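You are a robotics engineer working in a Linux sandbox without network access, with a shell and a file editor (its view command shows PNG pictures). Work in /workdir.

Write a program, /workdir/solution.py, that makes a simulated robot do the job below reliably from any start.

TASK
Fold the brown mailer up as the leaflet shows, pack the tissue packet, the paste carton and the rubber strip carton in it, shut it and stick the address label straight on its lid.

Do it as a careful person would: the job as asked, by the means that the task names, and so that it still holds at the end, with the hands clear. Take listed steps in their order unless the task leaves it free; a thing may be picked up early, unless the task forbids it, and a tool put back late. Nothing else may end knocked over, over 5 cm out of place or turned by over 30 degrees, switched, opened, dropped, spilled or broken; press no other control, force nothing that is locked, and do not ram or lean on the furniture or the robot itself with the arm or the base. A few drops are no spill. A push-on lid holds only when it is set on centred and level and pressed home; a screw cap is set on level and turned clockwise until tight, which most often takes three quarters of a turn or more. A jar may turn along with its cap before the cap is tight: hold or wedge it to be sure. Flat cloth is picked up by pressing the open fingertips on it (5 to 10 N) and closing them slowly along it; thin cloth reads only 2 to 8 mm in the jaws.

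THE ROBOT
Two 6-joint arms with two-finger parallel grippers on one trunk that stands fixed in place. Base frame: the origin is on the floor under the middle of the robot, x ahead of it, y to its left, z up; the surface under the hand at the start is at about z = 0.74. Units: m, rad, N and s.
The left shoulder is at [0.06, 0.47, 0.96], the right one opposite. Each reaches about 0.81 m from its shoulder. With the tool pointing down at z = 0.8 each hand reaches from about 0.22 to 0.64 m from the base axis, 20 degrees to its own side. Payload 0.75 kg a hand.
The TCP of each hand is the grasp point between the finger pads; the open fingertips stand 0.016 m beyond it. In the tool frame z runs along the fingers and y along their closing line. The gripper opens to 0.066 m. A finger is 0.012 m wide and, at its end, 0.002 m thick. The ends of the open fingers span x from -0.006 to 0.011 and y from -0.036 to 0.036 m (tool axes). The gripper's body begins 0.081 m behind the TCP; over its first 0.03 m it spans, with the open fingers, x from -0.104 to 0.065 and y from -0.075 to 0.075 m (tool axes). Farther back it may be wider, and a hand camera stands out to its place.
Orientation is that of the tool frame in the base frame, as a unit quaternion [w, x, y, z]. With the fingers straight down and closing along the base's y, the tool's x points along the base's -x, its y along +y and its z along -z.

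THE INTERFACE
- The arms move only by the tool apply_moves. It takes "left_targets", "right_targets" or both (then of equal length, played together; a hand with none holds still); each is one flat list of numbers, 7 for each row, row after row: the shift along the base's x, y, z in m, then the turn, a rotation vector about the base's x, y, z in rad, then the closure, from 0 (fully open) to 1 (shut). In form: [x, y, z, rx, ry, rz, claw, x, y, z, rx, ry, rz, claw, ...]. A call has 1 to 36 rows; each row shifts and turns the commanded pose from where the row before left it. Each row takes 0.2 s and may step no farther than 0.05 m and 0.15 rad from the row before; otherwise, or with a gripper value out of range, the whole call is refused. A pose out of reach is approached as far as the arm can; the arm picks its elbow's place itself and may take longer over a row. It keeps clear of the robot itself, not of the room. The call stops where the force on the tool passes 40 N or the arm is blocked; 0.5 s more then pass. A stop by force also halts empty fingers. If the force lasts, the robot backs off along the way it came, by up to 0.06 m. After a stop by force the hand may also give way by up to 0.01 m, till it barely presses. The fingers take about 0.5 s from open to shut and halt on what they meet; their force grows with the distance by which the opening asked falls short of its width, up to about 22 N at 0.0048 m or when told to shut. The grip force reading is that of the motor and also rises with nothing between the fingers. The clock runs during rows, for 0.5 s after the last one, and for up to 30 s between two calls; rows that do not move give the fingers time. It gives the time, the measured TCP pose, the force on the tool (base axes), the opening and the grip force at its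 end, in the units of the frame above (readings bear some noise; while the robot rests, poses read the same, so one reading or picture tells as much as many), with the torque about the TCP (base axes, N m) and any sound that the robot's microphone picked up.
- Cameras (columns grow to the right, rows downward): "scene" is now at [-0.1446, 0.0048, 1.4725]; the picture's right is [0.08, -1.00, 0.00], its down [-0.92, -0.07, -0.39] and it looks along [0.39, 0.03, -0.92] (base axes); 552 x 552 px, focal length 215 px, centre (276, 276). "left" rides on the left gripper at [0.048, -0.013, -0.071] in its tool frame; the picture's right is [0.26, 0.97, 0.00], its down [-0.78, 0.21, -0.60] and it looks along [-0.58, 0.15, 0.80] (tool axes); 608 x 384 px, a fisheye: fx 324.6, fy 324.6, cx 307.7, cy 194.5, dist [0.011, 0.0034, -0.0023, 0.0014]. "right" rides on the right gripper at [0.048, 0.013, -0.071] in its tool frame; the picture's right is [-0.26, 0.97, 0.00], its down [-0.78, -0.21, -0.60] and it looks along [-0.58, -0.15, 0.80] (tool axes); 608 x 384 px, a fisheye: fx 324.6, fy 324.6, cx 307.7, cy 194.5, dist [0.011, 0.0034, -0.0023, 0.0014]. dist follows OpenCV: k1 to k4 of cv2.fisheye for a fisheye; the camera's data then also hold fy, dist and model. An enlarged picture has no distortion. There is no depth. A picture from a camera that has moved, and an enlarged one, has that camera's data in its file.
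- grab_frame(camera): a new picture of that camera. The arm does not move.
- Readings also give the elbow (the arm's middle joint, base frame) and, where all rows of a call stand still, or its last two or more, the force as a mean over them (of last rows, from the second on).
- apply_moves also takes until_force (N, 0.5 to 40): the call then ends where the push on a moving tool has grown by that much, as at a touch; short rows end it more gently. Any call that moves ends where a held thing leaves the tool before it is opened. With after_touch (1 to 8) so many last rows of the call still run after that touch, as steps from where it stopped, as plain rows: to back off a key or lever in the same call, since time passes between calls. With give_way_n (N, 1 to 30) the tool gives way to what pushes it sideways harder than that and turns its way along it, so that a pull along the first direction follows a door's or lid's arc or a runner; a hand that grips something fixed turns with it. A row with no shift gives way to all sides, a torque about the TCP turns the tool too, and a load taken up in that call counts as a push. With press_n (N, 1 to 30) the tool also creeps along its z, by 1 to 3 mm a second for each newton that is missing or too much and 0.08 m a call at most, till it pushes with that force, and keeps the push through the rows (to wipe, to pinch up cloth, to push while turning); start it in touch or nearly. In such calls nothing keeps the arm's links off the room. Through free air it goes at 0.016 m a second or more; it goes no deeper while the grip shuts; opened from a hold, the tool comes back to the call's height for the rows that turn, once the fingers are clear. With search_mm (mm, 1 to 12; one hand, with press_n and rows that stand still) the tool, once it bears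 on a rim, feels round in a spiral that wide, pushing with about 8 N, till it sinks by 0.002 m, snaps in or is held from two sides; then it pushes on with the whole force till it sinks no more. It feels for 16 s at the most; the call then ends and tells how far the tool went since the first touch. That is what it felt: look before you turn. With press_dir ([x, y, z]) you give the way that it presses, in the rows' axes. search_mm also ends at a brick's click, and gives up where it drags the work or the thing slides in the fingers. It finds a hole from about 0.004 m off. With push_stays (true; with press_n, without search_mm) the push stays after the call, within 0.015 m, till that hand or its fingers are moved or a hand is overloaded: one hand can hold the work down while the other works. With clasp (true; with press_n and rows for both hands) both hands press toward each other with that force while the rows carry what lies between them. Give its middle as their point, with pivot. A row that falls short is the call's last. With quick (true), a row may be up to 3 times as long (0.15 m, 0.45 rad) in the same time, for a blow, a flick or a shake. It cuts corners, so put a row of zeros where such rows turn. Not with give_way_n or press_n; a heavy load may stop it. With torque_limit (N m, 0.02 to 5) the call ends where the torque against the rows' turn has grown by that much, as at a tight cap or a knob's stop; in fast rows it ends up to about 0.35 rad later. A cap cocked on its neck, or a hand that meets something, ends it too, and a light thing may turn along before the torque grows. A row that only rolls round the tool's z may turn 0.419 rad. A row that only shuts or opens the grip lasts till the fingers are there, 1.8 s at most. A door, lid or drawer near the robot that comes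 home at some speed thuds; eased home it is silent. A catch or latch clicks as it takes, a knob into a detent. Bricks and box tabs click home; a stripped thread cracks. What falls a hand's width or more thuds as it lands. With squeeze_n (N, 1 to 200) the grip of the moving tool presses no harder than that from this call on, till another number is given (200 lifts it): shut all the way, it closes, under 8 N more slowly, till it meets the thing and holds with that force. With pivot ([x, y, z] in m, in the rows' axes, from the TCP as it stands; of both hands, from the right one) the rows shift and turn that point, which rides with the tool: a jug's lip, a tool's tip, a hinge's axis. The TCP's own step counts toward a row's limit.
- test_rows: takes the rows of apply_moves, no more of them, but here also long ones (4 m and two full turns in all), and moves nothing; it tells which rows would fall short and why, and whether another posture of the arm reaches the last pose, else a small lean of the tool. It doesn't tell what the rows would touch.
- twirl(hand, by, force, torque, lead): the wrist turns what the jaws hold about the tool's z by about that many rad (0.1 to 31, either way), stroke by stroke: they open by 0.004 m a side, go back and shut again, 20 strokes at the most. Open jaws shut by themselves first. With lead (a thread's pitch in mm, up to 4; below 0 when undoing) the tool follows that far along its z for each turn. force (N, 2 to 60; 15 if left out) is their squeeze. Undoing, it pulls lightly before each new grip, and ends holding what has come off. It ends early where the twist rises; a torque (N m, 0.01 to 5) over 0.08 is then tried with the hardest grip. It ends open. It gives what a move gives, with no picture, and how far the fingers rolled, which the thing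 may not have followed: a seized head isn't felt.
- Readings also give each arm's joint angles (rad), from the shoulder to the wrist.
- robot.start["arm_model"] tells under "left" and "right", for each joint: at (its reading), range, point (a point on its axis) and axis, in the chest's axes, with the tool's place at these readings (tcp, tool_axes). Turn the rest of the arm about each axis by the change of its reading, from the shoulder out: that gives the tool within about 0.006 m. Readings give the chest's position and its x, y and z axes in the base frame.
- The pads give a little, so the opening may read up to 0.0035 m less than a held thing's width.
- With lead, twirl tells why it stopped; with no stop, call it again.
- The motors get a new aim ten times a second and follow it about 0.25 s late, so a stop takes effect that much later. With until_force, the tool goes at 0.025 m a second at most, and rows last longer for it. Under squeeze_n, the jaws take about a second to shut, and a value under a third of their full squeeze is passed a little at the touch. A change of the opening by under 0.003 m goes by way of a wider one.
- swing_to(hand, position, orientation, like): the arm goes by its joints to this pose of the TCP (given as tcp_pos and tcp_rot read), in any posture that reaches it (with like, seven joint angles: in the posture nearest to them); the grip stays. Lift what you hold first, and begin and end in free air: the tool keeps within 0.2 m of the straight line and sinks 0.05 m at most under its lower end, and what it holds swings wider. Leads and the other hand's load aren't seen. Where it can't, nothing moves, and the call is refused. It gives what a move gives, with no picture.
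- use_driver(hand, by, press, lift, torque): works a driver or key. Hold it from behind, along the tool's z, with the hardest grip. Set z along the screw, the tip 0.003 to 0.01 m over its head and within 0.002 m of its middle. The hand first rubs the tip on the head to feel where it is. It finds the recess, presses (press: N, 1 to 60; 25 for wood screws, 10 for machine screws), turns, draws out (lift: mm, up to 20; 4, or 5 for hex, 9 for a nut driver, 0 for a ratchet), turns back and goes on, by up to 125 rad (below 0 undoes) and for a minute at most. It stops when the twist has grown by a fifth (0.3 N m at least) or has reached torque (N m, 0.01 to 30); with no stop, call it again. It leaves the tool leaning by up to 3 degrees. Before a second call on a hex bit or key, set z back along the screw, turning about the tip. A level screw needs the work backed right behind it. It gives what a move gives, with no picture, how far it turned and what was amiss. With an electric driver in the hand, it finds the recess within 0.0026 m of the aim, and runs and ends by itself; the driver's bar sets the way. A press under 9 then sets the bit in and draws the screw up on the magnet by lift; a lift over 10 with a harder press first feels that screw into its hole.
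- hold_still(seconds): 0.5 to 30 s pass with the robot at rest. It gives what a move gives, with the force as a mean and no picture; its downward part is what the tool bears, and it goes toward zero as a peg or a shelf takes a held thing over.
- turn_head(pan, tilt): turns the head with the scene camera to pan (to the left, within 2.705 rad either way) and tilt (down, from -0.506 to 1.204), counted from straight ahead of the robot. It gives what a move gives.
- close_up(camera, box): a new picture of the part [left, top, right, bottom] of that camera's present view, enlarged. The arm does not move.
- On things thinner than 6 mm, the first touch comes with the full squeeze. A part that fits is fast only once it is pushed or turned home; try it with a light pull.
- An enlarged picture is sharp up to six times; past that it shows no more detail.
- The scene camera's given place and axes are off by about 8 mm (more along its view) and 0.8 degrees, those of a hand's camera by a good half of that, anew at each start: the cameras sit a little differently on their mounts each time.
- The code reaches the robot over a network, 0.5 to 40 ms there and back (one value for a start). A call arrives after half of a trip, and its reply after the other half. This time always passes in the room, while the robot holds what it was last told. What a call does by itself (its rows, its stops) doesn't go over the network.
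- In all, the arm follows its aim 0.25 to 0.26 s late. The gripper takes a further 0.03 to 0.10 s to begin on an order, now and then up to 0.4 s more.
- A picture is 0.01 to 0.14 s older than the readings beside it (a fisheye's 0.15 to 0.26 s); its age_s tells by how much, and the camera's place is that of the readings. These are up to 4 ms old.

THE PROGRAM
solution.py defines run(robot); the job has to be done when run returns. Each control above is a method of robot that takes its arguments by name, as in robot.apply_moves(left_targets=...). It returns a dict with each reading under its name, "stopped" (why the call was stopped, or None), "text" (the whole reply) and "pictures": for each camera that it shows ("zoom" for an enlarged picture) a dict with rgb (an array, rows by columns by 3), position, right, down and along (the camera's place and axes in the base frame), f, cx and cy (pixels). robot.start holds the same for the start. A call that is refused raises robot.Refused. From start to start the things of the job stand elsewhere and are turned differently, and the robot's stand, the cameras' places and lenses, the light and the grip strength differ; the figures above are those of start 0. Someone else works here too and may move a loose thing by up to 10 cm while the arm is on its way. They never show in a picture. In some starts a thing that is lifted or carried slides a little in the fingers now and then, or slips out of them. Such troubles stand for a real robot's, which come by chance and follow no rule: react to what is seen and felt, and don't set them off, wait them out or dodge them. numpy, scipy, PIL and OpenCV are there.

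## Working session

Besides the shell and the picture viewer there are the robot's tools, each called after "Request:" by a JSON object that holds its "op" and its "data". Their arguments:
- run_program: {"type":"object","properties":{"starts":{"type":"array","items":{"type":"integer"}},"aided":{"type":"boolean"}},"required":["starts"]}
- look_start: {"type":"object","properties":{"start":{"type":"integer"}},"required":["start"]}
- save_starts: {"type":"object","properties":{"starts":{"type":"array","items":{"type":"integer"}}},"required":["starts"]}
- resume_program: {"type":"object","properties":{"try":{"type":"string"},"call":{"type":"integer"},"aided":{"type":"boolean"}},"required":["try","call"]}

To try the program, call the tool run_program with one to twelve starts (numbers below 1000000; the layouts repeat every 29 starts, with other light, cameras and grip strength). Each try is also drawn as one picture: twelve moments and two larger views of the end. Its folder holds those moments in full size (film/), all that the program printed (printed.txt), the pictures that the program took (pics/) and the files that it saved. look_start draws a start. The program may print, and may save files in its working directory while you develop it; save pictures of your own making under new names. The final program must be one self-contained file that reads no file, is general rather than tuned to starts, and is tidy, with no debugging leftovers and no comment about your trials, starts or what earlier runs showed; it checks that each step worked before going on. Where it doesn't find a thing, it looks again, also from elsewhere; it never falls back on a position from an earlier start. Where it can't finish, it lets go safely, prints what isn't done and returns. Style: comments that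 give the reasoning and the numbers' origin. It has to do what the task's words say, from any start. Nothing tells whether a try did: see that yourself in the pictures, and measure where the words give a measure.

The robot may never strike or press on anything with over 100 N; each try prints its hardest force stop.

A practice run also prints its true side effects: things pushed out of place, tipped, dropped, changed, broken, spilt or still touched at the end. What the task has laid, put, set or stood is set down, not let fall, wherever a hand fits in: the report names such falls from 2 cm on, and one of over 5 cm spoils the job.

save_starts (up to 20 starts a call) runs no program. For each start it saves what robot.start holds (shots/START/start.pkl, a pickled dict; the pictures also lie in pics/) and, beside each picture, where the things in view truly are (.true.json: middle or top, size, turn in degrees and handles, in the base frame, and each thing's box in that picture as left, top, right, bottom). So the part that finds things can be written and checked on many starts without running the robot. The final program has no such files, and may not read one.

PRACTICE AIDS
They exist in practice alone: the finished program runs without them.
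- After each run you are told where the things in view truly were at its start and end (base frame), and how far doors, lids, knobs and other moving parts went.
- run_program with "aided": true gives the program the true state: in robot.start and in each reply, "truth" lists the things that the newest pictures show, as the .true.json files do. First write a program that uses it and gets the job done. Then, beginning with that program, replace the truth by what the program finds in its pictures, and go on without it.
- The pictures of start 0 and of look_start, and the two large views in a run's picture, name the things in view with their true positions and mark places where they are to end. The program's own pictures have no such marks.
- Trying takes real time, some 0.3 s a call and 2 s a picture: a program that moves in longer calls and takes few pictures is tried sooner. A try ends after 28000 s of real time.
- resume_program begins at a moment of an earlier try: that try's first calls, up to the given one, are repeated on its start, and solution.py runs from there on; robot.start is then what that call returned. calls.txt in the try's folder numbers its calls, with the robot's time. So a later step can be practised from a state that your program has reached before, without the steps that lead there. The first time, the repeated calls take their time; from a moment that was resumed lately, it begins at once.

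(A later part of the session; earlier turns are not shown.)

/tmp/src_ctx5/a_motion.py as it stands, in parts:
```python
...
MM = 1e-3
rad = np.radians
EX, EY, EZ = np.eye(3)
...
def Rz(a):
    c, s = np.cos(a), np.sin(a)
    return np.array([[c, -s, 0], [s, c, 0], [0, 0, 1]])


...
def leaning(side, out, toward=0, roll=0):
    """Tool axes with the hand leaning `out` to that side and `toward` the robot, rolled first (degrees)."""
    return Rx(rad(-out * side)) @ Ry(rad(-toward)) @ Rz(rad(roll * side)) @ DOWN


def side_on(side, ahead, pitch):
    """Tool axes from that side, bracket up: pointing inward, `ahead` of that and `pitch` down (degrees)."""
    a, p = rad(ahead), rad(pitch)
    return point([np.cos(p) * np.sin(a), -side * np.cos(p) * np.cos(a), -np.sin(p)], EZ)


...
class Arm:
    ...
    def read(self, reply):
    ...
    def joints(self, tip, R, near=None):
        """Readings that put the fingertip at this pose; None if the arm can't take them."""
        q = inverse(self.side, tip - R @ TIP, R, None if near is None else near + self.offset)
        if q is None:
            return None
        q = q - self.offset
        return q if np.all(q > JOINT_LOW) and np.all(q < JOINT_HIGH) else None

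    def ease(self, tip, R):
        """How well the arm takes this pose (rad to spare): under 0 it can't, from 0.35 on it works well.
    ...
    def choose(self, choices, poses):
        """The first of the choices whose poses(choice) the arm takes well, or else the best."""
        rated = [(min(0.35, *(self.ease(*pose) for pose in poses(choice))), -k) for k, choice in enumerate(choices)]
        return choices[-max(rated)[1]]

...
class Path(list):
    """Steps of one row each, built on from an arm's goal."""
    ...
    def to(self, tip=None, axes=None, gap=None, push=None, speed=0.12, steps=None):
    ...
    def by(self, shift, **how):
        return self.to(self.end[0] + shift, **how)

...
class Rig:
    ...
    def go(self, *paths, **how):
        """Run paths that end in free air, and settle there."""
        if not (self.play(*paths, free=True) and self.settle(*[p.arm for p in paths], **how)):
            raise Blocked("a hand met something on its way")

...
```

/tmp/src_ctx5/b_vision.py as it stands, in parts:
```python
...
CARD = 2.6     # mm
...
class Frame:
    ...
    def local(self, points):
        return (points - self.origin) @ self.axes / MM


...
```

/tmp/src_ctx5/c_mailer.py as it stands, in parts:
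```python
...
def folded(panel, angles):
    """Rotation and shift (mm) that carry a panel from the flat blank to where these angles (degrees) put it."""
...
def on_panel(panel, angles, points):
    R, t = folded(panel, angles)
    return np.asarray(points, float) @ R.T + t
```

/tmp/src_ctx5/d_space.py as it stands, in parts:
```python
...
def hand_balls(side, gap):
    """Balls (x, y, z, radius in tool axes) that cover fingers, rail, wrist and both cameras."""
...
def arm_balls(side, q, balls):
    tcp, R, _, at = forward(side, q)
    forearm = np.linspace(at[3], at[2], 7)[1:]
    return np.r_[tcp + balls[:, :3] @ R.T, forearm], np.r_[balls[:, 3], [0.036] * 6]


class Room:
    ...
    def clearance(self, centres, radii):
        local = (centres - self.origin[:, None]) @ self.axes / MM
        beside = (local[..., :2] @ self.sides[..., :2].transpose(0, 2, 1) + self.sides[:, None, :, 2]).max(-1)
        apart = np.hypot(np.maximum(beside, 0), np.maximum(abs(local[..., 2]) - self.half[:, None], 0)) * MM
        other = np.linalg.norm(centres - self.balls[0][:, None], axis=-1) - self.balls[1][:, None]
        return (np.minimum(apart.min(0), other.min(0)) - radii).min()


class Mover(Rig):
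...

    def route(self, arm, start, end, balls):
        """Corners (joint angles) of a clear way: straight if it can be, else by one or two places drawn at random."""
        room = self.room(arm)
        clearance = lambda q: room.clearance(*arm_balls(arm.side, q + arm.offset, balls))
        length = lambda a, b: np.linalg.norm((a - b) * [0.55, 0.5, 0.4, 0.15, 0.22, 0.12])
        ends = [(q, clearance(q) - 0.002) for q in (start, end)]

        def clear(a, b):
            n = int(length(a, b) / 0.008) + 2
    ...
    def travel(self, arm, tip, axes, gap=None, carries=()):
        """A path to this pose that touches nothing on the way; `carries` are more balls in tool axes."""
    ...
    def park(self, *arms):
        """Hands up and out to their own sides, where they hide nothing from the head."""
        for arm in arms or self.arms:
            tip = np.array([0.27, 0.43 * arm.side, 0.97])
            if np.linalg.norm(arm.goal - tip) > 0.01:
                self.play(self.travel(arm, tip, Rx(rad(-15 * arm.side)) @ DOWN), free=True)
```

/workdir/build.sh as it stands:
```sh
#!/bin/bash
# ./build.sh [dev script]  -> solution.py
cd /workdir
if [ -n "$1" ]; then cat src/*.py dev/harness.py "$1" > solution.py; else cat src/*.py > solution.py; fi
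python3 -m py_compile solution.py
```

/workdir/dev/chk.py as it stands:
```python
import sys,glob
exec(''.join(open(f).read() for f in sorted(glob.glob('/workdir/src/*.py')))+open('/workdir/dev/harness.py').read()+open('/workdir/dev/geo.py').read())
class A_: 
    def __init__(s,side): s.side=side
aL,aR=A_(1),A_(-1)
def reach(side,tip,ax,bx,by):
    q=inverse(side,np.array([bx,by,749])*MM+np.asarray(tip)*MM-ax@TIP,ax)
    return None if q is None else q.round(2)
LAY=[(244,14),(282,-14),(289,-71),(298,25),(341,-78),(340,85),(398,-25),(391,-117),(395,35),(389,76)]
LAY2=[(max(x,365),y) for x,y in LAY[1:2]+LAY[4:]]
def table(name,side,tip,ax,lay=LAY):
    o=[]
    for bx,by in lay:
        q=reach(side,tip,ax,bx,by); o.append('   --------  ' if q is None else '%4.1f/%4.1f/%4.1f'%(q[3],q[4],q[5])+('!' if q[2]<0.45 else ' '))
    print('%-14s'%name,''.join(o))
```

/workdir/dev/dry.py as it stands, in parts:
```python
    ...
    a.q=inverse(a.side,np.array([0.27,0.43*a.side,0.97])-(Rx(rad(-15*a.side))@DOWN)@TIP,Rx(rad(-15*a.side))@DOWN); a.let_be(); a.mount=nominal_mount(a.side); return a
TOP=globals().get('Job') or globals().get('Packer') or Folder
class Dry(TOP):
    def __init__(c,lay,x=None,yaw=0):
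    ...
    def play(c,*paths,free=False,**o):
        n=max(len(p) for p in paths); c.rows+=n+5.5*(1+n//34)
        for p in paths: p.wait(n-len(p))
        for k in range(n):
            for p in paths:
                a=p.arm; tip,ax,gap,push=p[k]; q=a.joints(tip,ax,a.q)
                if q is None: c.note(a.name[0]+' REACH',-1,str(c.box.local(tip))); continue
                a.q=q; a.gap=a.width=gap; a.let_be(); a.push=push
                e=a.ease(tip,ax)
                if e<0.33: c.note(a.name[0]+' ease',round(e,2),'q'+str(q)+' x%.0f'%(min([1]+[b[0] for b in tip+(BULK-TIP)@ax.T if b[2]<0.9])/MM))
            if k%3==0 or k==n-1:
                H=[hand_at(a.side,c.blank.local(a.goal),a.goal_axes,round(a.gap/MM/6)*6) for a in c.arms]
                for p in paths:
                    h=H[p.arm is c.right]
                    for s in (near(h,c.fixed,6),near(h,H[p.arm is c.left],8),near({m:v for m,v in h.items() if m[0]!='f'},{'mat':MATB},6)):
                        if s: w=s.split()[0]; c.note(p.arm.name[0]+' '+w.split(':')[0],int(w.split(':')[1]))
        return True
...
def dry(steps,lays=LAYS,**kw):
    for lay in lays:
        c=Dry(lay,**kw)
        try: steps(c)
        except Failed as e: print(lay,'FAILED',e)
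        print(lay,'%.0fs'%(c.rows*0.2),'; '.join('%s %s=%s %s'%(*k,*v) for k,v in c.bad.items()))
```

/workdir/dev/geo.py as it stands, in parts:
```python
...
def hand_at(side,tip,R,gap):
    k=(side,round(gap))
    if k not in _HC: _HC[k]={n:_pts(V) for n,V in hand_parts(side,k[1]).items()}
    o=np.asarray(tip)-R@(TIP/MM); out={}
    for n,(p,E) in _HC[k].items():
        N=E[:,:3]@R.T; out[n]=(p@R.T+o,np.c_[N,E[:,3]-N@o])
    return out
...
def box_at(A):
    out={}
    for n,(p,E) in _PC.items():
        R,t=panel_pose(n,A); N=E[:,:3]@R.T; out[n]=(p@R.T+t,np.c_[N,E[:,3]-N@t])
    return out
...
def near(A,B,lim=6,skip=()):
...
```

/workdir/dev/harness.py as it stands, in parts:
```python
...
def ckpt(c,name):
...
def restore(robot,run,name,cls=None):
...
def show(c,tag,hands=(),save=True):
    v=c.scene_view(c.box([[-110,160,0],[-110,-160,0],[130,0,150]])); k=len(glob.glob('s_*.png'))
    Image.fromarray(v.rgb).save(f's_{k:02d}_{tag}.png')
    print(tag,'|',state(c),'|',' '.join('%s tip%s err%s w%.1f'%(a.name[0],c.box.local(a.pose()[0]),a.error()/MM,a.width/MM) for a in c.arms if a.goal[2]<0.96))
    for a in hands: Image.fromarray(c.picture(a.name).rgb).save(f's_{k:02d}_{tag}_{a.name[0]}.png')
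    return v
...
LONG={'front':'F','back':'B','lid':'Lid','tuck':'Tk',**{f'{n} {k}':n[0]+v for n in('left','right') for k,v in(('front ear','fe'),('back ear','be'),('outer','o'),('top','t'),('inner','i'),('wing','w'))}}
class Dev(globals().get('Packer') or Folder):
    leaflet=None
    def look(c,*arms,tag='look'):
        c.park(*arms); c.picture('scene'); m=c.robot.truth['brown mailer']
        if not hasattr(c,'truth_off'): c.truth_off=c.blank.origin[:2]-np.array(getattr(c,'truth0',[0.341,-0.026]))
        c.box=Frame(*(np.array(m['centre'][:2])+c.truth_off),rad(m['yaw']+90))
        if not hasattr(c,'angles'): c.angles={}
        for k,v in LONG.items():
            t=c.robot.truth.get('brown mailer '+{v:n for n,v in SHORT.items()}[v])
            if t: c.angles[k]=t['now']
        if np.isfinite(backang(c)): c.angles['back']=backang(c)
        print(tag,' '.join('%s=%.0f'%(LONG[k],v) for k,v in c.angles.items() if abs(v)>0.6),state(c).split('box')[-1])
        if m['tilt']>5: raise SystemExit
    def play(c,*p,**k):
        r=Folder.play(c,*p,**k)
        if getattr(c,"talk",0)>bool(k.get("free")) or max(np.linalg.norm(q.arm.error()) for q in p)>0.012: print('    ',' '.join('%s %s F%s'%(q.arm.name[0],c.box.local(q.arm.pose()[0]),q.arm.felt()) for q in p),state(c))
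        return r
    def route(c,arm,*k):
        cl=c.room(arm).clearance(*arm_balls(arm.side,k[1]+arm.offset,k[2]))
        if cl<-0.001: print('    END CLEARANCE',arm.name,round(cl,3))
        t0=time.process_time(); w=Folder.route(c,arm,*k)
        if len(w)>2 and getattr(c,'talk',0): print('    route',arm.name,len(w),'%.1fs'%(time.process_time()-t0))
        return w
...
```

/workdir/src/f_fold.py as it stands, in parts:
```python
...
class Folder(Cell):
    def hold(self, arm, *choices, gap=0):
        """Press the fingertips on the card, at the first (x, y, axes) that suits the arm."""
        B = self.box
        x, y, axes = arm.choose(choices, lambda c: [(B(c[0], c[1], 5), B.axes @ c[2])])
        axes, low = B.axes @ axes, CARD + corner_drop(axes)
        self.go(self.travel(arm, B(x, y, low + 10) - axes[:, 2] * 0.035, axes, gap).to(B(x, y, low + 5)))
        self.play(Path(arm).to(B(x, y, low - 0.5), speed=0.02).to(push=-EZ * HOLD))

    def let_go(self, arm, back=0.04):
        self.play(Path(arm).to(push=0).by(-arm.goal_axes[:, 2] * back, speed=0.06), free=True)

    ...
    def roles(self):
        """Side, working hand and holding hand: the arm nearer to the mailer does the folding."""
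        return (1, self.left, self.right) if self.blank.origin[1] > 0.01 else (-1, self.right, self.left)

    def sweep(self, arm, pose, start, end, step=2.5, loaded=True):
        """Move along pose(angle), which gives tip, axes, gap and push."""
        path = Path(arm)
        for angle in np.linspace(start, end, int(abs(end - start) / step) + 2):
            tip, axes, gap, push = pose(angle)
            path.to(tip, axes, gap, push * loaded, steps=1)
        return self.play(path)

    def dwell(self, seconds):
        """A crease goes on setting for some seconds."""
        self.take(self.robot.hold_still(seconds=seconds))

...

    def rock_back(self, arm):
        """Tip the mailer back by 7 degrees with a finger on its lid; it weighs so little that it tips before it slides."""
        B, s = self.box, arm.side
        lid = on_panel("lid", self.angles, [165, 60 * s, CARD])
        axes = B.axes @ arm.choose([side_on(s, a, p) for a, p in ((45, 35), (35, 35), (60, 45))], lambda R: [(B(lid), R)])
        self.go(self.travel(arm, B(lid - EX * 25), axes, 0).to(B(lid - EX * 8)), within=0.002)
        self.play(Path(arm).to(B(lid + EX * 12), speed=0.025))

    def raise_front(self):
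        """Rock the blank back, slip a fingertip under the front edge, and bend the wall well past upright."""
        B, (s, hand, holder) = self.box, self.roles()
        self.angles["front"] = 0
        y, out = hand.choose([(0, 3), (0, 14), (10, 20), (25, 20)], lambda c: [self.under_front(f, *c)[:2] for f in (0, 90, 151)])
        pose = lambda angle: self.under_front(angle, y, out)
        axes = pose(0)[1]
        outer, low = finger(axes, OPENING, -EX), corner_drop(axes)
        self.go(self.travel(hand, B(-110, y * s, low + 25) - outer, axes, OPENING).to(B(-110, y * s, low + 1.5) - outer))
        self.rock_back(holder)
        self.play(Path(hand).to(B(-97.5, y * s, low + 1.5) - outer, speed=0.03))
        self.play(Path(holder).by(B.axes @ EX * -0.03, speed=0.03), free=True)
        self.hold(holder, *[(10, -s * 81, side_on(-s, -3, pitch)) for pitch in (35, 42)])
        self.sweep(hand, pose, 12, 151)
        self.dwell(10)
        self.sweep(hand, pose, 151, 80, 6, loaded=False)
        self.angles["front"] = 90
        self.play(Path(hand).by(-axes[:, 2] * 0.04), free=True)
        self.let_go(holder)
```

Request:
{"op": "resume_program", "data": {"try": "054_start14", "call": 82, "aided": true}}

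```text
start 14: the program ran to its end; ended at 269 s after 26 calls; force stops 0; side effects: none; picture: runs/056_start14/film.png
truly, at the start (base frame, m): brown mailer middle [0.391, -0.117, 0.75], turned -90.0 degrees; tissue packet middle [0.559, 0.278, 0.757], turned 71.0 degrees; brown mailer inside top [0.395, -0.117, 0.752], turned -90.0 degrees; paste carton middle [0.428, 0.303, 0.758], turned -174.0 degrees; rubber strip carton middle [0.442, 0.24, 0.757], turned 36.0 degrees; address label middle [0.461, -0.437, 0.824], turned -90.0 degrees; brown mailer front wall middle [0.314, -0.116, 0.75], turned to 0.0 degrees (shut 90.0, open 0.0); brown mailer right front ear middle [0.315, -0.227, 0.75], turned to -0.0 degrees (shut 90.0, open 0.0); brown mailer right outer wall middle [0.39, -0.239, 0.75], turned to 0.0 degrees (shut 90.0, open 0.0); brown mailer left front ear middle [0.316, -0.006, 0.75], turned to -0.0 degrees (shut 90.0, open 0.0); brown mailer left inner wall middle [0.392, 0.069, 0.75], turned to -0.0 degrees (shut 90.0, open 0.0); brown mailer back wall middle [0.467, -0.117, 0.75], turned to -0.0 degrees (shut 90.0, open 0.0); packing board middle [0.463, -0.117, 0.744], turned -90.0 degrees; brown mailer right wall top middle [0.39, -0.272, 0.75], turned to -0.0 degrees (shut 90.0, open 0.0); brown mailer left wall top middle [0.392, 0.038, 0.75], turned to -0.0 degrees (shut 90.0, open 0.0); brown mailer left outer wall middle [0.391, 0.006, 0.75], turned to 0.0 degrees (shut 90.0, open 0.0)
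truly, at the end (base frame, m): brown mailer middle [0.394, -0.118, 0.75], turned -88.0 degrees; tissue packet middle [0.559, 0.278, 0.757], turned 71.0 degrees; brown mailer inside top [0.398, -0.117, 0.752], turned -88.0 degrees; paste carton middle [0.428, 0.303, 0.758], turned -174.0 degrees; rubber strip carton middle [0.442, 0.24, 0.757], turned 36.0 degrees; address label middle [0.461, -0.437, 0.824], turned -90.0 degrees; brown mailer left lid wing middle [0.467, -0.013, 0.85], turned to 0.8 degrees (shut 90.0, open 0.0); brown mailer lid middle [0.47, -0.115, 0.85], turned to 0.3 degrees (shut 90.0, open 0.0); brown mailer tuck flap middle [0.49, -0.115, 0.919], turned to 0.1 degrees (shut 90.0, open 0.0); brown mailer left back ear middle [0.446, -0.006, 0.777], turned to -1.2 degrees (shut 90.0, open 0.0); brown mailer back wall middle [0.449, -0.116, 0.778], turned to 73.6 degrees (shut 90.0, open 0.0); brown mailer left outer wall middle [0.39, 0.005, 0.75], turned to 0.0 degrees (shut 90.0, open 0.0); packing board middle [0.463, -0.117, 0.744], turned -90.0 degrees; brown mailer left wall top middle [0.389, 0.037, 0.751], turned to 0.0 degrees (shut 90.0, open 0.0); brown mailer left front ear middle [0.316, -0.009, 0.751], turned to 0.7 degrees (shut 90.0, open 0.0); brown mailer left inner wall middle [0.389, 0.069, 0.751], turned to -0.0 degrees (shut 90.0, open 0.0)
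truly, parts that move: brown mailer front wall turns from 90 (shut) to 0 (open) degrees: 0 at the start, 0 to 0.1 on the way, 0.1 at the end; brown mailer right front ear turns from 90 (shut) to 0 (open) degrees: -0 at the start, -0 to 0.2 on the way, 0.2 at the end; brown mailer right outer wall turns from 90 (shut) to 0 (open) degrees: 0 at the start, 0 to 0.2 on the way, 0.2 at the end; brown mailer left front ear turns from 90 (shut) to 0 (open) degrees: -0 at the start, -0 to 0.7 on the way, 0.7 at the end; brown mailer left inner wall turns from 90 (shut) to 0 (open) degrees: -0 at the start, -0 to -0 on the way, -0 at the end; brown mailer back wall turns from 90 (shut) to 0 (open) degrees: -0 at the start, -0 to 83.9 on the way, 73.6 at the end; brown mailer right wall top turns from 90 (shut) to 0 (open) degrees: -0 at the start, -0 to -0 on the way, -0 at the end; brown mailer left wall top turns from 90 (shut) to 0 (open) degrees: -0 at the start, -0 to -0 on the way, 0 at the end
178.8 84.0672420947582
181.4 84.0672420947582
186.9 84.0672420947582
195.5 84.0672420947582
207.1 84.0672420947582
221.7 84.0672420947582
look rw=14 B=84 lfe=1 lo=1 lw=1 rbe=-1 [-3.2 -0.5  1. ] yaw2 tilt0
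    route left 4 0.1s
     l [ 58.1  59.6 119.2] F[ 3.3 -3.6 -0.9] B=84 lfe=1 lbe=-1 lw=1 rw=14 box[-3.2 -0.5  1. ] yaw2 tilt0
0 83.7 B=84 lfe=1 lbe=-1 lw=1 rw=14 box[-3.2 -0.5  1. ] yaw2 tilt0
     l [ 65.   59.  119.3] F[ 2.9 -3.3 -0.7] B=81 lbe=-1 lw=1 rw=14 box[-3.2 -0.5  1. ] yaw2 tilt0
6 80.7 B=81 lbe=-1 lw=1 rw=14 box[-3.2 -0.5  1. ] yaw2 tilt0
     l [ 71.3  58.3 120.4] F[ 3.6 -3.9 -1. ] B=78 lbe=-1 lw=1 rw=14 box[-3.2 -0.5  1. ] yaw2 tilt0
12 78.0 B=78 lbe=-1 lw=1 rw=14 box[-3.2 -0.5  1. ] yaw2 tilt0
     l [ 77.7  58.3 121.3] F[ 1.5 -2.  -1.2] B=75 lbe=-1 lw=1 rw=14 box[-3.2 -0.5  1. ] yaw2 tilt0
18 75.4 B=75 lbe=-1 lw=1 rw=14 box[-3.2 -0.5  1. ] yaw2 tilt0
     l [ 83.   59.2 119.5] F[ 2.3 -2.8 -1. ] B=74 lbe=-1 lw=1 rw=14 box[-3.2 -0.5  3. ] yaw2 tilt1
24 74.4 B=74 lbe=-1 lw=1 rw=14 box[-3.2 -0.5  3. ] yaw2 tilt1
     l [ 89.   59.2 120.4] F[ 2.4 -2.7 -1. ] B=74 lbe=-1 lw=1 rw=14 box[-2.2 -0.5  4. ] yaw2 tilt3
30 74.0 B=74 lbe=-1 lw=1 rw=14 box[-2.2 -0.5  4. ] yaw2 tilt3
     l [ 71.4  58.5 121.1] F[ 2.1 -2.3 -0.8] B=74 lbe=-1 lw=1 rw=14 box[-2.2 -0.5  1. ] yaw2 tilt0
12 73.6 B=74 lbe=-1 lw=1 rw=14 box[-2.2 -0.5  1. ] yaw2 tilt0
     l [ 49.7  57.8 121. ] F[-5.1  5.9  1.3] B=74 lfe=1 lbe=-1 lw=1 rw=14 box[-2.2 -0.5  1. ] yaw2 tilt0
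-10 73.6 B=74 lfe=1 lbe=-1 lw=1 rw=14 box[-2.2 -0.5  1. ] yaw2 tilt0
```

```bash
cd /workdir
python3 - <<'E'
s=open('/workdir/src/f_fold.py').read()
a=s.index("    def rock_back(self, arm):"); b=s.index("    def raise_front(self):")
s=s[:a]+'''    def rock_back(self, arm):
        """Tip the mailer back with a finger on its lid: the crease gives 10 degrees, then the floor rises by as many."""
        B, s, back = self.box, arm.side, self.angles["back"]
        lid = lambda turned: B(on_panel("lid", {**self.angles, "back": back - turned}, [165, 60 * s, CARD + 3]))
        axes = arm.choose([B.axes @ side_on(s, a, p) for a, p in ((45, 35), (35, 35), (60, 45))], lambda R: [(lid(-12), R), (lid(20), R)])
        self.go(self.travel(arm, lid(-12), axes, 0), within=0.002)
        self.play(Path(arm).to(lid(5), speed=0.04).to(lid(20), speed=0.03))
        self.angles["back"] = back - 10
        return Path(arm).to(lid(0), speed=0.03)

'''+s[b:]
s=s.replace("        self.rock_back(holder)\n","        release = self.rock_back(holder)\n").replace("self.play(Path(holder).by(B.axes @ EX * -0.03, speed=0.03), free=True)","self.play(release, free=True)")
open('/workdir/src/f_fold.py','w').write(s)
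E
cat > dev/e1.py <<'E'
def run(robot):
    c=restore(robot,'054_start14','back',Dev); c.talk=1
    c.raise_front(); c.look(tag='walls'); show(c,'walls'); ckpt(c,'walls')
E
./build.sh dev/e1.py
```

```text
(no output)
```

Request:
{"op": "resume_program", "data": {"try": "054_start14", "call": 82, "aided": true}}

```text
start 14: the program ran to its end; ended at 257 s after 24 calls; force stops 0; side effects: none; picture: runs/057_start14/film.png
truly, at the start (base frame, m): brown mailer middle [0.391, -0.117, 0.75], turned -90.0 degrees; tissue packet middle [0.559, 0.278, 0.757], turned 71.0 degrees; brown mailer inside top [0.395, -0.117, 0.752], turned -90.0 degrees; paste carton middle [0.428, 0.303, 0.758], turned -174.0 degrees; rubber strip carton middle [0.442, 0.24, 0.757], turned 36.0 degrees; address label middle [0.461, -0.437, 0.824], turned -90.0 degrees; brown mailer front wall middle [0.314, -0.116, 0.75], turned to 0.0 degrees (shut 90.0, open 0.0); brown mailer right front ear middle [0.315, -0.227, 0.75], turned to -0.0 degrees (shut 90.0, open 0.0); brown mailer right outer wall middle [0.39, -0.239, 0.75], turned to 0.0 degrees (shut 90.0, open 0.0); brown mailer left front ear middle [0.316, -0.006, 0.75], turned to -0.0 degrees (shut 90.0, open 0.0); brown mailer left inner wall middle [0.392, 0.069, 0.75], turned to -0.0 degrees (shut 90.0, open 0.0); brown mailer back wall middle [0.467, -0.117, 0.75], turned to -0.0 degrees (shut 90.0, open 0.0); packing board middle [0.463, -0.117, 0.744], turned -90.0 degrees; brown mailer right wall top middle [0.39, -0.272, 0.75], turned to -0.0 degrees (shut 90.0, open 0.0); brown mailer left wall top middle [0.392, 0.038, 0.75], turned to -0.0 degrees (shut 90.0, open 0.0); brown mailer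 left outer wall middle [0.391, 0.006, 0.75], turned to 0.0 degrees (shut 90.0, open 0.0)
truly, at the end (base frame, m): brown mailer middle [0.406, -0.112, 0.75], turned -83.0 degrees; tissue packet middle [0.559, 0.278, 0.757], turned 71.0 degrees; brown mailer inside top [0.41, -0.111, 0.752], turned -83.0 degrees; paste carton middle [0.428, 0.303, 0.758], turned -174.0 degrees; rubber strip carton middle [0.442, 0.24, 0.757], turned 36.0 degrees; address label middle [0.461, -0.437, 0.824], turned -90.0 degrees; brown mailer right front ear middle [0.368, -0.228, 0.778], turned to -1.0 degrees (shut 90.0, open 0.0); brown mailer right inner wall middle [0.429, -0.296, 0.751], turned to -0.0 degrees (shut 90.0, open 0.0); label feeder middle [0.522, -0.437, 0.786], turned -90.0 degrees; brown mailer right wall top middle [0.425, -0.265, 0.751], turned to -0.0 degrees (shut 90.0, open 0.0); brown mailer right outer wall middle [0.421, -0.233, 0.751], turned to 0.0 degrees (shut 90.0, open 0.0); brown mailer right lid wing middle [0.49, -0.204, 0.852], turned to 13.6 degrees (shut 90.0, open 0.0); brown mailer right back ear middle [0.475, -0.214, 0.777], turned to -1.2 degrees (shut 90.0, open 0.0); brown mailer front wall middle [0.355, -0.118, 0.779], turned to 81.7 degrees (shut 90.0, open 0.0); brown mailer tuck flap middle [0.501, -0.099, 0.919], turned to 0.1 degrees (shut 90.0, open 0.0); brown mailer lid middle [0.481, -0.102, 0.85], turned to 0.2 degrees (shut 90.0, open 0.0)
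truly, parts that move: brown mailer front wall turns from 90 (shut) to 0 (open) degrees: 0 at the start, 0 to 137.9 on the way, 81.7 at the end; brown mailer right front ear turns from 90 (shut) to 0 (open) degrees: -0 at the start, -1 to 0.2 on the way, -1 at the end; brown mailer right outer wall turns from 90 (shut) to 0 (open) degrees: 0 at the start, 0 to 0.2 on the way, 0 at the end; brown mailer left front ear turns from 90 (shut) to 0 (open) degrees: -0 at the start, -21.4 to 1.8 on the way, -8.8 at the end; brown mailer left inner wall turns from 90 (shut) to 0 (open) degrees: -0 at the start, -0 to -0 on the way, -0 at the end; brown mailer back wall turns from 90 (shut) to 0 (open) degrees: -0 at the start, -0 to 83.9 on the way, 74 at the end; brown mailer right wall top turns from 90 (shut) to 0 (open) degrees: -0 at the start, -0 to -0 on the way, -0 at the end; brown mailer left wall top turns from 90 (shut) to 0 (open) degrees: -0 at the start, -0 to 0.2 on the way, 0.1 at the end
    route left 3 0.0s
     l [ 94.5  59.7 109.9] F[ 4.2 -4.6 -2.8] B=74 lfe=1 lbe=-1 lw=1 box[-2.2 -0.5  8. ] yaw2 tilt8
     r [-67.3  -1.1  16.1] F[0.6 0.7 0.3] B=74 lfe=1 lbe=-1 lw=1 box[-2.2 -0.5  8. ] yaw2 tilt8
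    route left 4 0.0s
     l [ 9.1 82.7  1. ] F[ -0.4   0.5 -10.7] F=9 B=74 lfe=2 lbe=-1 lo=3 lw=1 box[1.7 4.6 6. ] yaw3 tilt3
     r [ 2.5 -2.4 34.2] F[ 5.8  3.8 -6.3] F=137 B=74 lfe=-18 lbe=-1 lw=1 box[8.6 5.8 1. ] yaw7 tilt0
     r [-28.5   1.1  61.6] F[-0.1 -0.7  0.4] F=82 B=74 lfe=-9 rfe=-1 lbe=-1 lw=1 box[9.6 5.8 1. ] yaw7 tilt0
walls rw=14 F=82 B=74 lfe=-9 lbe=-1 lw=1 rfe=-1 rbe=-1 [9.6 5.8 1. ] yaw7 tilt0
walls | F=82 rfe=-1 rbe=-1 rw=14 box[9.6 5.8 1. ] yaw7 tilt0 | 
CKPT walls call 106 t=257.0
```

```bash
cd /workdir && cat > src/g_sides.py <<'E'


# ---------------------------------------------------------------- ears and side walls

class Builder(Folder):

    def arm_on(self, s):
        return self.left if s > 0 else self.right

    def hold_inside(self, arm, y=10):
        """Hold the floor down from above, clear of the lid and of the standing walls."""
        s = arm.side
        self.hold(arm, *[(12, y * s, leaning(s, out, 17, 180 + roll)) for out in (15, 25, 32) for roll in (0, 12)])

    def fold_ear(self, s, wall, top=168):
        """Push an ear round its crease with the shut fingertips, low down, where the soft wall gives least."""
        B, hand, ear, k = self.box, self.arm_on(s), f"{self.arm_on(s).name} {wall} ear", 1 if wall == "back" else -1

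        def pose(angle):
            R, t = folded(ear, {wall: self.angles[wall], ear: angle})
            axes = B.axes @ side_on(s, k * np.interp(angle, [90, 160], [0, 8]), 32)
            behind = 2 + 3 * abs(np.sin(rad(angle)))
            return B(R @ [k * 65, 121 * s, -behind] + t), axes, 0, B.axes @ R @ EZ * np.clip((angle - rest) / 8, 0, 2)

        rest = self.angles.get(ear, 0)
        tip, axes = pose(rest - 20)[:2]
        self.go(self.travel(hand, tip - axes[:, 2] * 0.025, axes, 0).to(tip), within=0.002)
        self.sweep(hand, pose, rest - 20, top, 5)
        self.dwell(5)
        self.sweep(hand, pose, top, 80, 10, loaded=False)
        self.angles[ear] = 92
        self.play(Path(hand).by(-axes[:, 2] * 0.015), free=True)

    def fold_ears(self, s):
        holder = self.arm_on(-s)
        self.hold_inside(holder)
        for wall in ("front", "back"):
            self.fold_ear(s, wall)
        self.let_go(holder, 0.07)
E
python3 - <<'E'
s=open('/workdir/dev/harness.py').read()
s=s.replace("class Dev(globals().get('Packer') or Folder):","TOP=[globals()[k] for k in('Job','Closer','Packer','Builder','Folder') if k in globals()][0]\nclass Dev(TOP):")
open('/workdir/dev/harness.py','w').write(s)
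s=open('/workdir/dev/dry.py').read()
s=s.replace("TOP=globals().get('Job') or globals().get('Packer') or Folder\n","")
# also check hand bulk against the mailer's panels
s=s.replace("""                    for s in (near(h,c.fixed,6),""","""                    bx=box_at({LONG[m]:v for m,v in c.angles.items()}); hb=hand_at(p.arm.side,c.box.local(p.arm.goal),c.box.axes.T@p.arm.goal_axes,round(p.arm.gap/MM/6)*6)
                    for s in (near({m:v for m,v in hb.items() if m[0]!='f'},bx,4),near(h,c.fixed,6),""")
open('/workdir/dev/dry.py','w').write(s)
E
cat > /tmp/p7.py <<'E'
exec(open('/workdir/dev/dry.py').read())
def steps(c):
    c.angles.update({'front':80,'back':84,'right wing':14,'left wing':14})
    c.fold_ears(1); c.fold_ears(-1); c.look()
dry(steps,[0,7,17,10,13,14,27],x=390)
E
timeout 900 python3 /tmp/p7.py
```

```text
0 117s fold_ear:1116 l ease=0.33 q[-0.5  0.6  2.2 -1.9  0.9  2.8] x250; fold_ear:1117 l ease=0.33 q[-0.5  0.6  2.2 -1.9  0.9  2.8] x250; fold_ear:1117 l rail/lw=-2 ; fold_ear:1119 l rail/lw=1 ; fold_ear:1117 l motor/lw=-1 ; fold_ear:1119 l motor/lw=-1 ; hold_inside:1102 l rail/rail=-11 ; hold_inside:1102 l rail/f-=-11 ; fold_ear:1116 r f-/rail=-11 ; fold_ear:1117 r rail/rw=-2 ; fold_ear:1119 r rail/rw=1 ; fold_ear:1117 r motor/rw=-1 ; fold_ear:1119 r motor/rw=-1 
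7 119s fold_ear:1117 l rail/lw=-2 ; fold_ear:1119 l rail/lw=1 ; fold_ear:1117 l motor/lw=-1 ; fold_ear:1119 l motor/lw=-1 ; hold_inside:1102 l rail/rail=-11 ; hold_inside:1102 l rail/f-=-11 ; fold_ear:1116 r f-/rail=-11 ; fold_ear:1116 r ease=0.33 q[ 0.5  0.6  2.2  1.9  0.9 -2.8] x250; fold_ear:1117 r ease=0.33 q[ 0.5  0.6  2.2  1.9  0.9 -2.8] x250; fold_ear:1117 r rail/rw=-2 ; fold_ear:1119 r rail/rw=1 ; fold_ear:1117 r motor/rw=-1 ; fold_ear:1119 r motor/rw=-1 
17 117s fold_ear:1117 l rail/lw=-2 ; fold_ear:1119 l rail/lw=1 ; fold_ear:1117 l motor/lw=-1 ; fold_ear:1119 l motor/lw=-1 ; hold_inside:1102 l eye/Lid=3 ; hold_inside:1102 l plate/rail=8 ; hold_inside:1102 l rail/rail=-11 ; hold_inside:1102 l rail/f-=-11 ; fold_ear:1116 r f-/rail=-11 ; fold_ear:1116 r rail/wrist=5 ; fold_ear:1116 r ease=0.26 q[ 0.4  0.6  2.3  1.8  0.9 -2.9] x250; fold_ear:1117 r ease=0.26 q[ 0.4  0.6  2.3  1.8  0.9 -2.9] x250; fold_ear:1117 r rail/rw=-2 ; fold_ear:1119 r rail/rw=1 ; fold_ear:1117 r motor/rw=-1 ; fold_ear:1119 r motor/rw=-1 
10 125s fold_ear:1116 l ease=0.26 q[-0.3  0.6  2.4 -1.7  1.   2.9] x250; fold_ear:1116 l REACH=-1 [-65.  117.7  16. ]; fold_ear:1117 l REACH=-1 [-65.  117.7  16. ]; fold_ear:1117 l ease=0.26 q[-0.3  0.6  2.3 -1.7  1.   2.9] x253; fold_ear:1117 l rail/lw=-2 ; fold_ear:1119 l rail/lw=1 ; fold_ear:1117 l motor/lw=-1 ; fold_ear:1119 l motor/lw=-1 ; hold_inside:1102 l rail/rail=-11 ; hold_inside:1102 l rail/f-=-11 ; fold_ear:1116 r f-/rail=-11 ; fold_ear:1116 r f-/d405=-4 ; fold_ear:1116 r f-/wrist=5 ; fold_ear:1117 r rail/rw=-2 ; fold_ear:1119 r rail/rw=1 ; fold_ear:1117 r motor/rw=-1 ; fold_ear:1119 r motor/rw=-1 
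13 120s fold_ear:1117 l rail/lw=-2 ; fold_ear:1119 l rail/lw=1 ; fold_ear:1117 l motor/lw=-1 ; fold_ear:1119 l motor/lw=-1 ; hold_inside:1102 l rail/rail=-11 ; hold_inside:1102 l rail/f-=-11 ; fold_ear:1116 r f-/rail=-11 ; fold_ear:1116 r f-/d405=4 ; fold_ear:1116 r ease=0.31 q[ 0.5  0.6  2.3  1.9  0.9 -2.8] x250; fold_ear:1117 r ease=0.31 q[ 0.5  0.6  2.3  1.9  0.9 -2.8] x250; fold_ear:1117 r rail/rw=-2 ; fold_ear:1119 r rail/rw=1 ; fold_ear:1117 r motor/rw=-1 ; fold_ear:1119 r motor/rw=-1 
14 115s hold_inside:1102 r ease=0.3 q[ 0.8  0.6  1.9 -0.1  0.3 -2. ] x249; fold_ear:1117 l rail/lw=-2 ; fold_ear:1119 l rail/lw=1 ; fold_ear:1117 l motor/lw=-1 ; fold_ear:1119 l motor/lw=-1 ; fold_ears:1128 r ease=0.3 q[ 0.8  0.6  1.9 -0.1  0.3 -2. ] x249; hold_inside:1102 l rail/rail=-8 ; hold_inside:1102 l rail/lfe=-1 ; hold_inside:1102 l rail/f-=-9 ; fold_ear:1116 r f-/rail=-2 ; fold_ear:1116 r ease=0.26 q[ 0.1  0.5  2.4  1.6  1.  -2.9] x251; fold_ear:1116 r REACH=-1 [ -65.  -128.3   22.6]; fold_ear:1117 r REACH=-1 [ -65.  -117.7   16. ]; fold_ear:1117 r ease=0.26 q[ 0.2  0.6  2.3  1.6  1.  -2.9] x259; fold_ear:1117 r rail/rw=-2 ; fold_ear:1119 r rail/rw=1 ; fold_ear:1117 r motor/rw=-1 ; fold_ear:1119 r motor/rw=-1 ; fold_ears:1128 l rail/lfe=-1 
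27 119s fold_ear:1116 l ease=0.26 q[-0.3  0.6  2.3 -1.8  1.   2.9] x250; fold_ear:1117 l ease=0.26 q[-0.3  0.6  2.3 -1.8  1.   2.9] x250; fold_ear:1117 l rail/lw=-2 ; fold_ear:1119 l rail/lw=1 ; fold_ear:1117 l motor/lw=-1 ; fold_ear:1119 l motor/lw=-1 ; hold_inside:1102 l rail/rail=-11 ; hold_inside:1102 l rail/f-=-11 ; fold_ear:1116 r f-/rail=-11 ; fold_ear:1116 r f-/d405=-3 ; fold_ear:1116 r f-/wrist=5 ; fold_ear:1117 r rail/rw=-2 ; fold_ear:1119 r rail/rw=1 ; fold_ear:1117 r motor/rw=-1 ; fold_ear:1119 r motor/rw=-1 
```

```bash
cd /workdir && python3 - <<'E'
s=open('/workdir/src/d_space.py').read()
s=s.replace("""    def route(self, arm, start""","""    def pick(self, arm, choices, poses):
        \"\"\"The first of the choices whose poses(choice) suit the arm and leave the hand's body clear, or else the best.\"\"\"
        room, body, best = self.room(arm), hand_balls(arm.side, 0)[10:], (-np.inf, None)
        for choice in choices:
            rating = 0.35
            for tip, axes, *_ in poses(choice):
                rating = min(rating, arm.ease(tip, axes))
                if rating > 0:
                    # The balls stand some 4 mm proud of the hand.
                    rating = min(rating, 0.3 + 25 * room.clearance(*arm_balls(arm.side, arm.joints(tip, axes) + arm.offset, body)))
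            if rating >= 0.35:
                return choice
            if rating > best[0]:
                best = rating, choice
        return best[1]

    def route(self, arm, start""")
open('/workdir/src/d_space.py','w').write(s)
s=open('/workdir/src/f_fold.py').read()
s=s.replace("x, y, axes = arm.choose(choices, lambda c:","x, y, axes = self.pick(arm, choices, lambda c:")
open('/workdir/src/f_fold.py','w').write(s)
s=open('/workdir/src/g_sides.py').read()
s=s.replace("""        def pose(angle):
            R, t = folded(ear, {wall: self.angles[wall], ear: angle})
            axes = B.axes @ side_on(s, k * np.interp(angle, [90, 160], [0, 8]), 32)
""","""        def pose(angle, pitch, roll):
            R, t = folded(ear, {wall: self.angles[wall], ear: angle})
            axes = B.axes @ side_on(s, np.interp(angle, [90, 160], [0, min(0, 8 * k)]), pitch) @ Rz(rad(roll * s))
""").replace("[k * 65, 121 * s, -behind]","[k * 69, 121 * s, -behind]")
s=s.replace("""        tip, axes = pose(rest - 20)[:2]
""","""        how = self.pick(hand, [(pitch, roll) for roll in (0, -10, -20) for pitch in (30, 26, 38)],
                        lambda c: [pose(angle, *c) for angle in (rest - 20, 90, top)])
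        push = lambda angle: pose(angle, *how)
        tip, axes = push(rest - 20)[:2]
""").replace("self.sweep(hand, pose,","self.sweep(hand, push,").replace("        self.let_go(holder, 0.07)\n","        self.let_go(holder, 0.07)\n        self.park(holder)\n")
open('/workdir/src/g_sides.py','w').write(s)
E
timeout 900 python3 /tmp/p7.py
```

```text
0 123s fold_ear:1136 l plate/lw=1 ; fold_ear:1136 l motor/lw=-1 ; fold_ear:1138 l motor/lw=-1 ; fold_ear:1136 r plate/rw=1 ; fold_ear:1136 r motor/rw=-1 ; fold_ear:1138 r motor/rw=-1 
7 123s fold_ear:1136 l plate/lw=1 ; fold_ear:1136 l motor/lw=-1 ; fold_ear:1138 l motor/lw=-1 ; fold_ear:1136 r plate/rw=1 ; fold_ear:1136 r motor/rw=-1 ; fold_ear:1138 r motor/rw=-1 
17 119s fold_ear:1136 l plate/lw=1 ; fold_ear:1136 l motor/lw=-1 ; fold_ear:1138 l motor/lw=-1 ; fold_ear:1136 r plate/rw=1 ; fold_ear:1136 r motor/rw=-1 ; fold_ear:1138 r motor/rw=-1 
10 128s fold_ear:1136 l plate/lw=1 ; fold_ear:1136 l motor/lw=-1 ; fold_ear:1138 l motor/lw=-1 ; fold_ear:1136 r rail/rw=-2 ; fold_ear:1138 r rail/rw=1 ; fold_ear:1136 r motor/rw=-1 ; fold_ear:1138 r motor/rw=-1 
13 123s fold_ear:1136 l plate/lw=1 ; fold_ear:1136 l motor/lw=-1 ; fold_ear:1138 l motor/lw=-1 ; fold_ear:1136 r motor/rw=-1 ; fold_ear:1138 r motor/rw=-1 
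14 118s hold_inside:1118 r ease=0.3 q[ 0.8  0.6  1.9 -0.1  0.3 -2. ] x249; fold_ear:1136 l plate/lw=1 ; fold_ear:1136 l motor/lw=-1 ; fold_ear:1138 l motor/lw=-1 ; fold_ears:1147 r ease=0.3 q[ 0.8  0.6  1.9 -0.1  0.3 -2. ] x249; hold_inside:1118 l rail/lfe=-1 ; fold_ear:1136 r motor/rw=-1 ; fold_ear:1138 r motor/rw=-1 ; fold_ears:1147 l rail/lfe=-1 
27 122s fold_ear:1136 l plate/lw=1 ; fold_ear:1136 l motor/lw=-1 ; fold_ear:1138 l motor/lw=-1 ; fold_ear:1136 r rail/rw=-2 ; fold_ear:1138 r rail/rw=1 ; fold_ear:1136 r motor/rw=-1 ; fold_ear:1138 r motor/rw=-1 
```

```bash
cd /workdir && cat > dev/e1.py <<'E'
def run(robot):
    c=restore(robot,'057_start14','walls',Dev); c.talk=1
    for s in (1,-1): c.fold_ears(s); c.look(tag='ears'); show(c,'ears')
    ckpt(c,'ears')
E
./build.sh dev/e1.py
```

```text
(no output)
```

Request:
{"op": "resume_program", "data": {"try": "057_start14", "call": 106, "aided": true}}

```text
start 14: the program crashed; ended at 392 s after 40 calls; force stops 0; side effects: parcel is still touched; parcel label feed is still touched; picture: runs/058_start14/film.png
truly, at the start (base frame, m): brown mailer middle [0.391, -0.117, 0.75], turned -90.0 degrees; tissue packet middle [0.559, 0.278, 0.757], turned 71.0 degrees; brown mailer inside top [0.395, -0.117, 0.752], turned -90.0 degrees; paste carton middle [0.428, 0.303, 0.758], turned -174.0 degrees; rubber strip carton middle [0.442, 0.24, 0.757], turned 36.0 degrees; address label middle [0.461, -0.437, 0.824], turned -90.0 degrees; brown mailer front wall middle [0.314, -0.116, 0.75], turned to 0.0 degrees (shut 90.0, open 0.0); brown mailer right front ear middle [0.315, -0.227, 0.75], turned to -0.0 degrees (shut 90.0, open 0.0); brown mailer right outer wall middle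 [0.39, -0.239, 0.75], turned to 0.0 degrees (shut 90.0, open 0.0); brown mailer left front ear middle [0.316, -0.006, 0.75], turned to -0.0 degrees (shut 90.0, open 0.0); brown mailer left inner wall middle [0.392, 0.069, 0.75], turned to -0.0 degrees (shut 90.0, open 0.0); brown mailer back wall middle [0.467, -0.117, 0.75], turned to -0.0 degrees (shut 90.0, open 0.0); packing board middle [0.463, -0.117, 0.744], turned -90.0 degrees; brown mailer right wall top middle [0.39, -0.272, 0.75], turned to -0.0 degrees (shut 90.0, open 0.0); brown mailer left wall top middle [0.392, 0.038, 0.75], turned to -0.0 degrees (shut 90.0, open 0.0); brown mailer left outer wall middle [0.391, 0.006, 0.75], turned to 0.0 degrees (shut 90.0, open 0.0)
truly, at the end (base frame, m): brown mailer middle [0.406, -0.111, 0.75], turned -83.0 degrees; tissue packet middle [0.56, 0.279, 0.757], turned 71.0 degrees; brown mailer inside top [0.41, -0.11, 0.752], turned -83.0 degrees; paste carton middle [0.428, 0.303, 0.758], turned -174.0 degrees; rubber strip carton middle [0.442, 0.24, 0.757], turned 36.0 degrees; address label middle [0.461, -0.426, 0.832], turned -90.0 degrees; brown mailer right back ear middle [0.479, -0.213, 0.775], turned to -1.1 degrees (shut 90.0, open 0.0); brown mailer back wall middle [0.466, -0.103, 0.777], turned to 64.4 degrees (shut 90.0, open 0.0); brown mailer front wall middle [0.349, -0.118, 0.777], turned to 69.5 degrees (shut 90.0, open 0.0); brown mailer right lid wing middle [0.507, -0.201, 0.846], turned to 13.7 degrees (shut 90.0, open 0.0); packing board middle [0.463, -0.117, 0.744], turned -90.0 degrees; brown mailer left front ear middle [0.357, -0.028, 0.783], turned to 94.6 degrees (shut 90.0, open 0.0); brown mailer left back ear middle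 [0.435, -0.017, 0.784], turned to 90.4 degrees (shut 90.0, open 0.0); brown mailer right outer wall middle [0.422, -0.232, 0.75], turned to 0.0 degrees (shut 90.0, open 0.0); brown mailer right wall top middle [0.426, -0.264, 0.751], turned to -0.0 degrees (shut 90.0, open 0.0); brown mailer left outer wall middle [0.391, 0.011, 0.751], turned to 0.2 degrees (shut 90.0, open 0.0)
truly, parts that move: brown mailer front wall turns from 90 (shut) to 0 (open) degrees: 0 at the start, 0 to 137.9 on the way, 69.5 at the end; brown mailer right front ear turns from 90 (shut) to 0 (open) degrees: -0 at the start, -1 to 170.2 on the way, 99.5 at the end; brown mailer right outer wall turns from 90 (shut) to 0 (open) degrees: 0 at the start, 0 to 0.2 on the way, 0 at the end; brown mailer left front ear turns from 90 (shut) to 0 (open) degrees: -0 at the start, -21.4 to 161.6 on the way, 94.6 at the end; brown mailer left inner wall turns from 90 (shut) to 0 (open) degrees: -0 at the start, -0 to -0 on the way, -0 at the end; brown mailer back wall turns from 90 (shut) to 0 (open) degrees: -0 at the start, -0 to 83.9 on the way, 64.4 at the end; brown mailer right wall top turns from 90 (shut) to 0 (open) degrees: -0 at the start, -0 to -0 on the way, -0 at the end; brown mailer left wall top turns from 90 (shut) to 0 (open) degrees: -0 at the start, -0 to 0.2 on the way, 0.1 at the end
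   2.1] F[  1.    3.1 -12.2] F=82 B=74 lfe=-9 rfe=-1 lbe=-1 rbe=-1 rw=14 box[9.6 5.8 1. ] yaw7 tilt0
    route left 3 0.1s
     l [-44.8  61.7  20.8] F[-0.1 -2.   0.1] F=67 B=74 lfe=159 lbe=-1 rbe=-1 box[9.6 6.8 1. ] yaw7 tilt0
     l [-23.1 102.8  24.2] F[ 2.6 -3.7 -0.1] F=68 B=74 lfe=95 lbe=-1 rbe=-1 box[9.6 6.8 1. ] yaw7 tilt0
    route left 3 0.0s
     l [47.5 61.3 24.8] F[-0.5  1.6  0.4] F=68 B=57 Lid=-1 lfe=95 lbe=153 rbe=-1 lw=13 box[9.6 6.8 1. ] yaw7 tilt0
     l [ 24.3 101.4  27.4] F[-2.7  4.3  1.9] F=68 B=64 Lid=-1 lfe=95 lbe=90 lw=13 box[9.6 6.8 1. ] yaw7 tilt0
ears rw=14 F=68 B=65 Lid=-1 lfe=95 lbe=90 lw=13 rfe=-1 rbe=-1 [9.6 6.8 1. ] yaw7 tilt0
ears | F=68 Lid=-1 rfe=-1 rbe=-1 rw=14 box[9.6 6.8 1. ] yaw7 tilt0 | 
    route left 4 0.0s
     l [12.   9.9  1.3] F[  0.3   0.1 -10.6] F=68 B=64 Lid=-1 lfe=95 lbe=90 rbe=-1 lw=13 box[9.6 6.8 1. ] yaw7 tilt0
    route right 4 0.1s
     r [-46.  -61.2  23.8] F[-1.1  1.6 -0.7] F=70 B=64 lfe=95 rfe=166 lbe=90 rbe=-1 box[9.6 6.8 1. ] yaw7 tilt0
     r [ -27.3 -102.4   32.9] F[0.1 1.1 0. ] F=70 B=64 lfe=95 rfe=100 lbe=90 rbe=-1 box[9.6 6.8 1. ] yaw7 tilt0
    END CLEARANCE right -0.001
    route right 3 0.0s
     r [  79.6 -133.3   27.4] F[ 2.3 11.7 -8.6] F=70 B=64 lfe=95 rfe=100 lbe=90 rbe=-1 rw=14 box[9.6 6.8 1. ] yaw7 tilt0
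     r [  82.1 -132.5   26.7] F[-0.8  9.3 -6. ] F=70 B=64 lfe=95 lbe=90 rbe=-1 rw=14 box[9.6 6.8 1. ] yaw7 tilt0
     r [  81.9 -128.5   26.7] F[-1.5  6.6 -4.5] F=70 B=64 lfe=95 lbe=90 rbe=-1 rw=14 box[9.6 6.8 1. ] yaw7 tilt0
     r [  81.2 -121.9   27. ] F[-3.1  1.8 -1.9] F=70 B=64 lfe=95 lbe=90 rbe=-1 rw=14 box[9.6 6.8 1. ] yaw7 tilt0
Traceback (most recent call last):
  File "solution.py", line 1265, in run
    for s in (1,-1): c.fold_ears(s); c.look(tag='ears'); show(c,'ears')
                     ~~~~~~~~~~~^^^
  File "solution.py", line 1146, in fold_ears
    self.fold_ear(s, wall)
    ~~~~~~~~~~~~~^^^^^^^^^
  File "solution.py", line 1135, in fold_ear
    self.go(self.travel(hand, tip - axes[:, 2] * 0.025, axes, 0).to(tip), within=0.002)
    ~~~~~~~^^^^^^^^^^^^^^^^^^^^^^^^^^^^^^^^^^^^^^^^^^^^^^^^^^^^^^^^^^^^^^^^^^^^^^^^^^^^
  File "solution.py", line 369, in go
    raise Blocked("a hand met something on its way")
<run_path>.Blocked: a hand met something on its way
```

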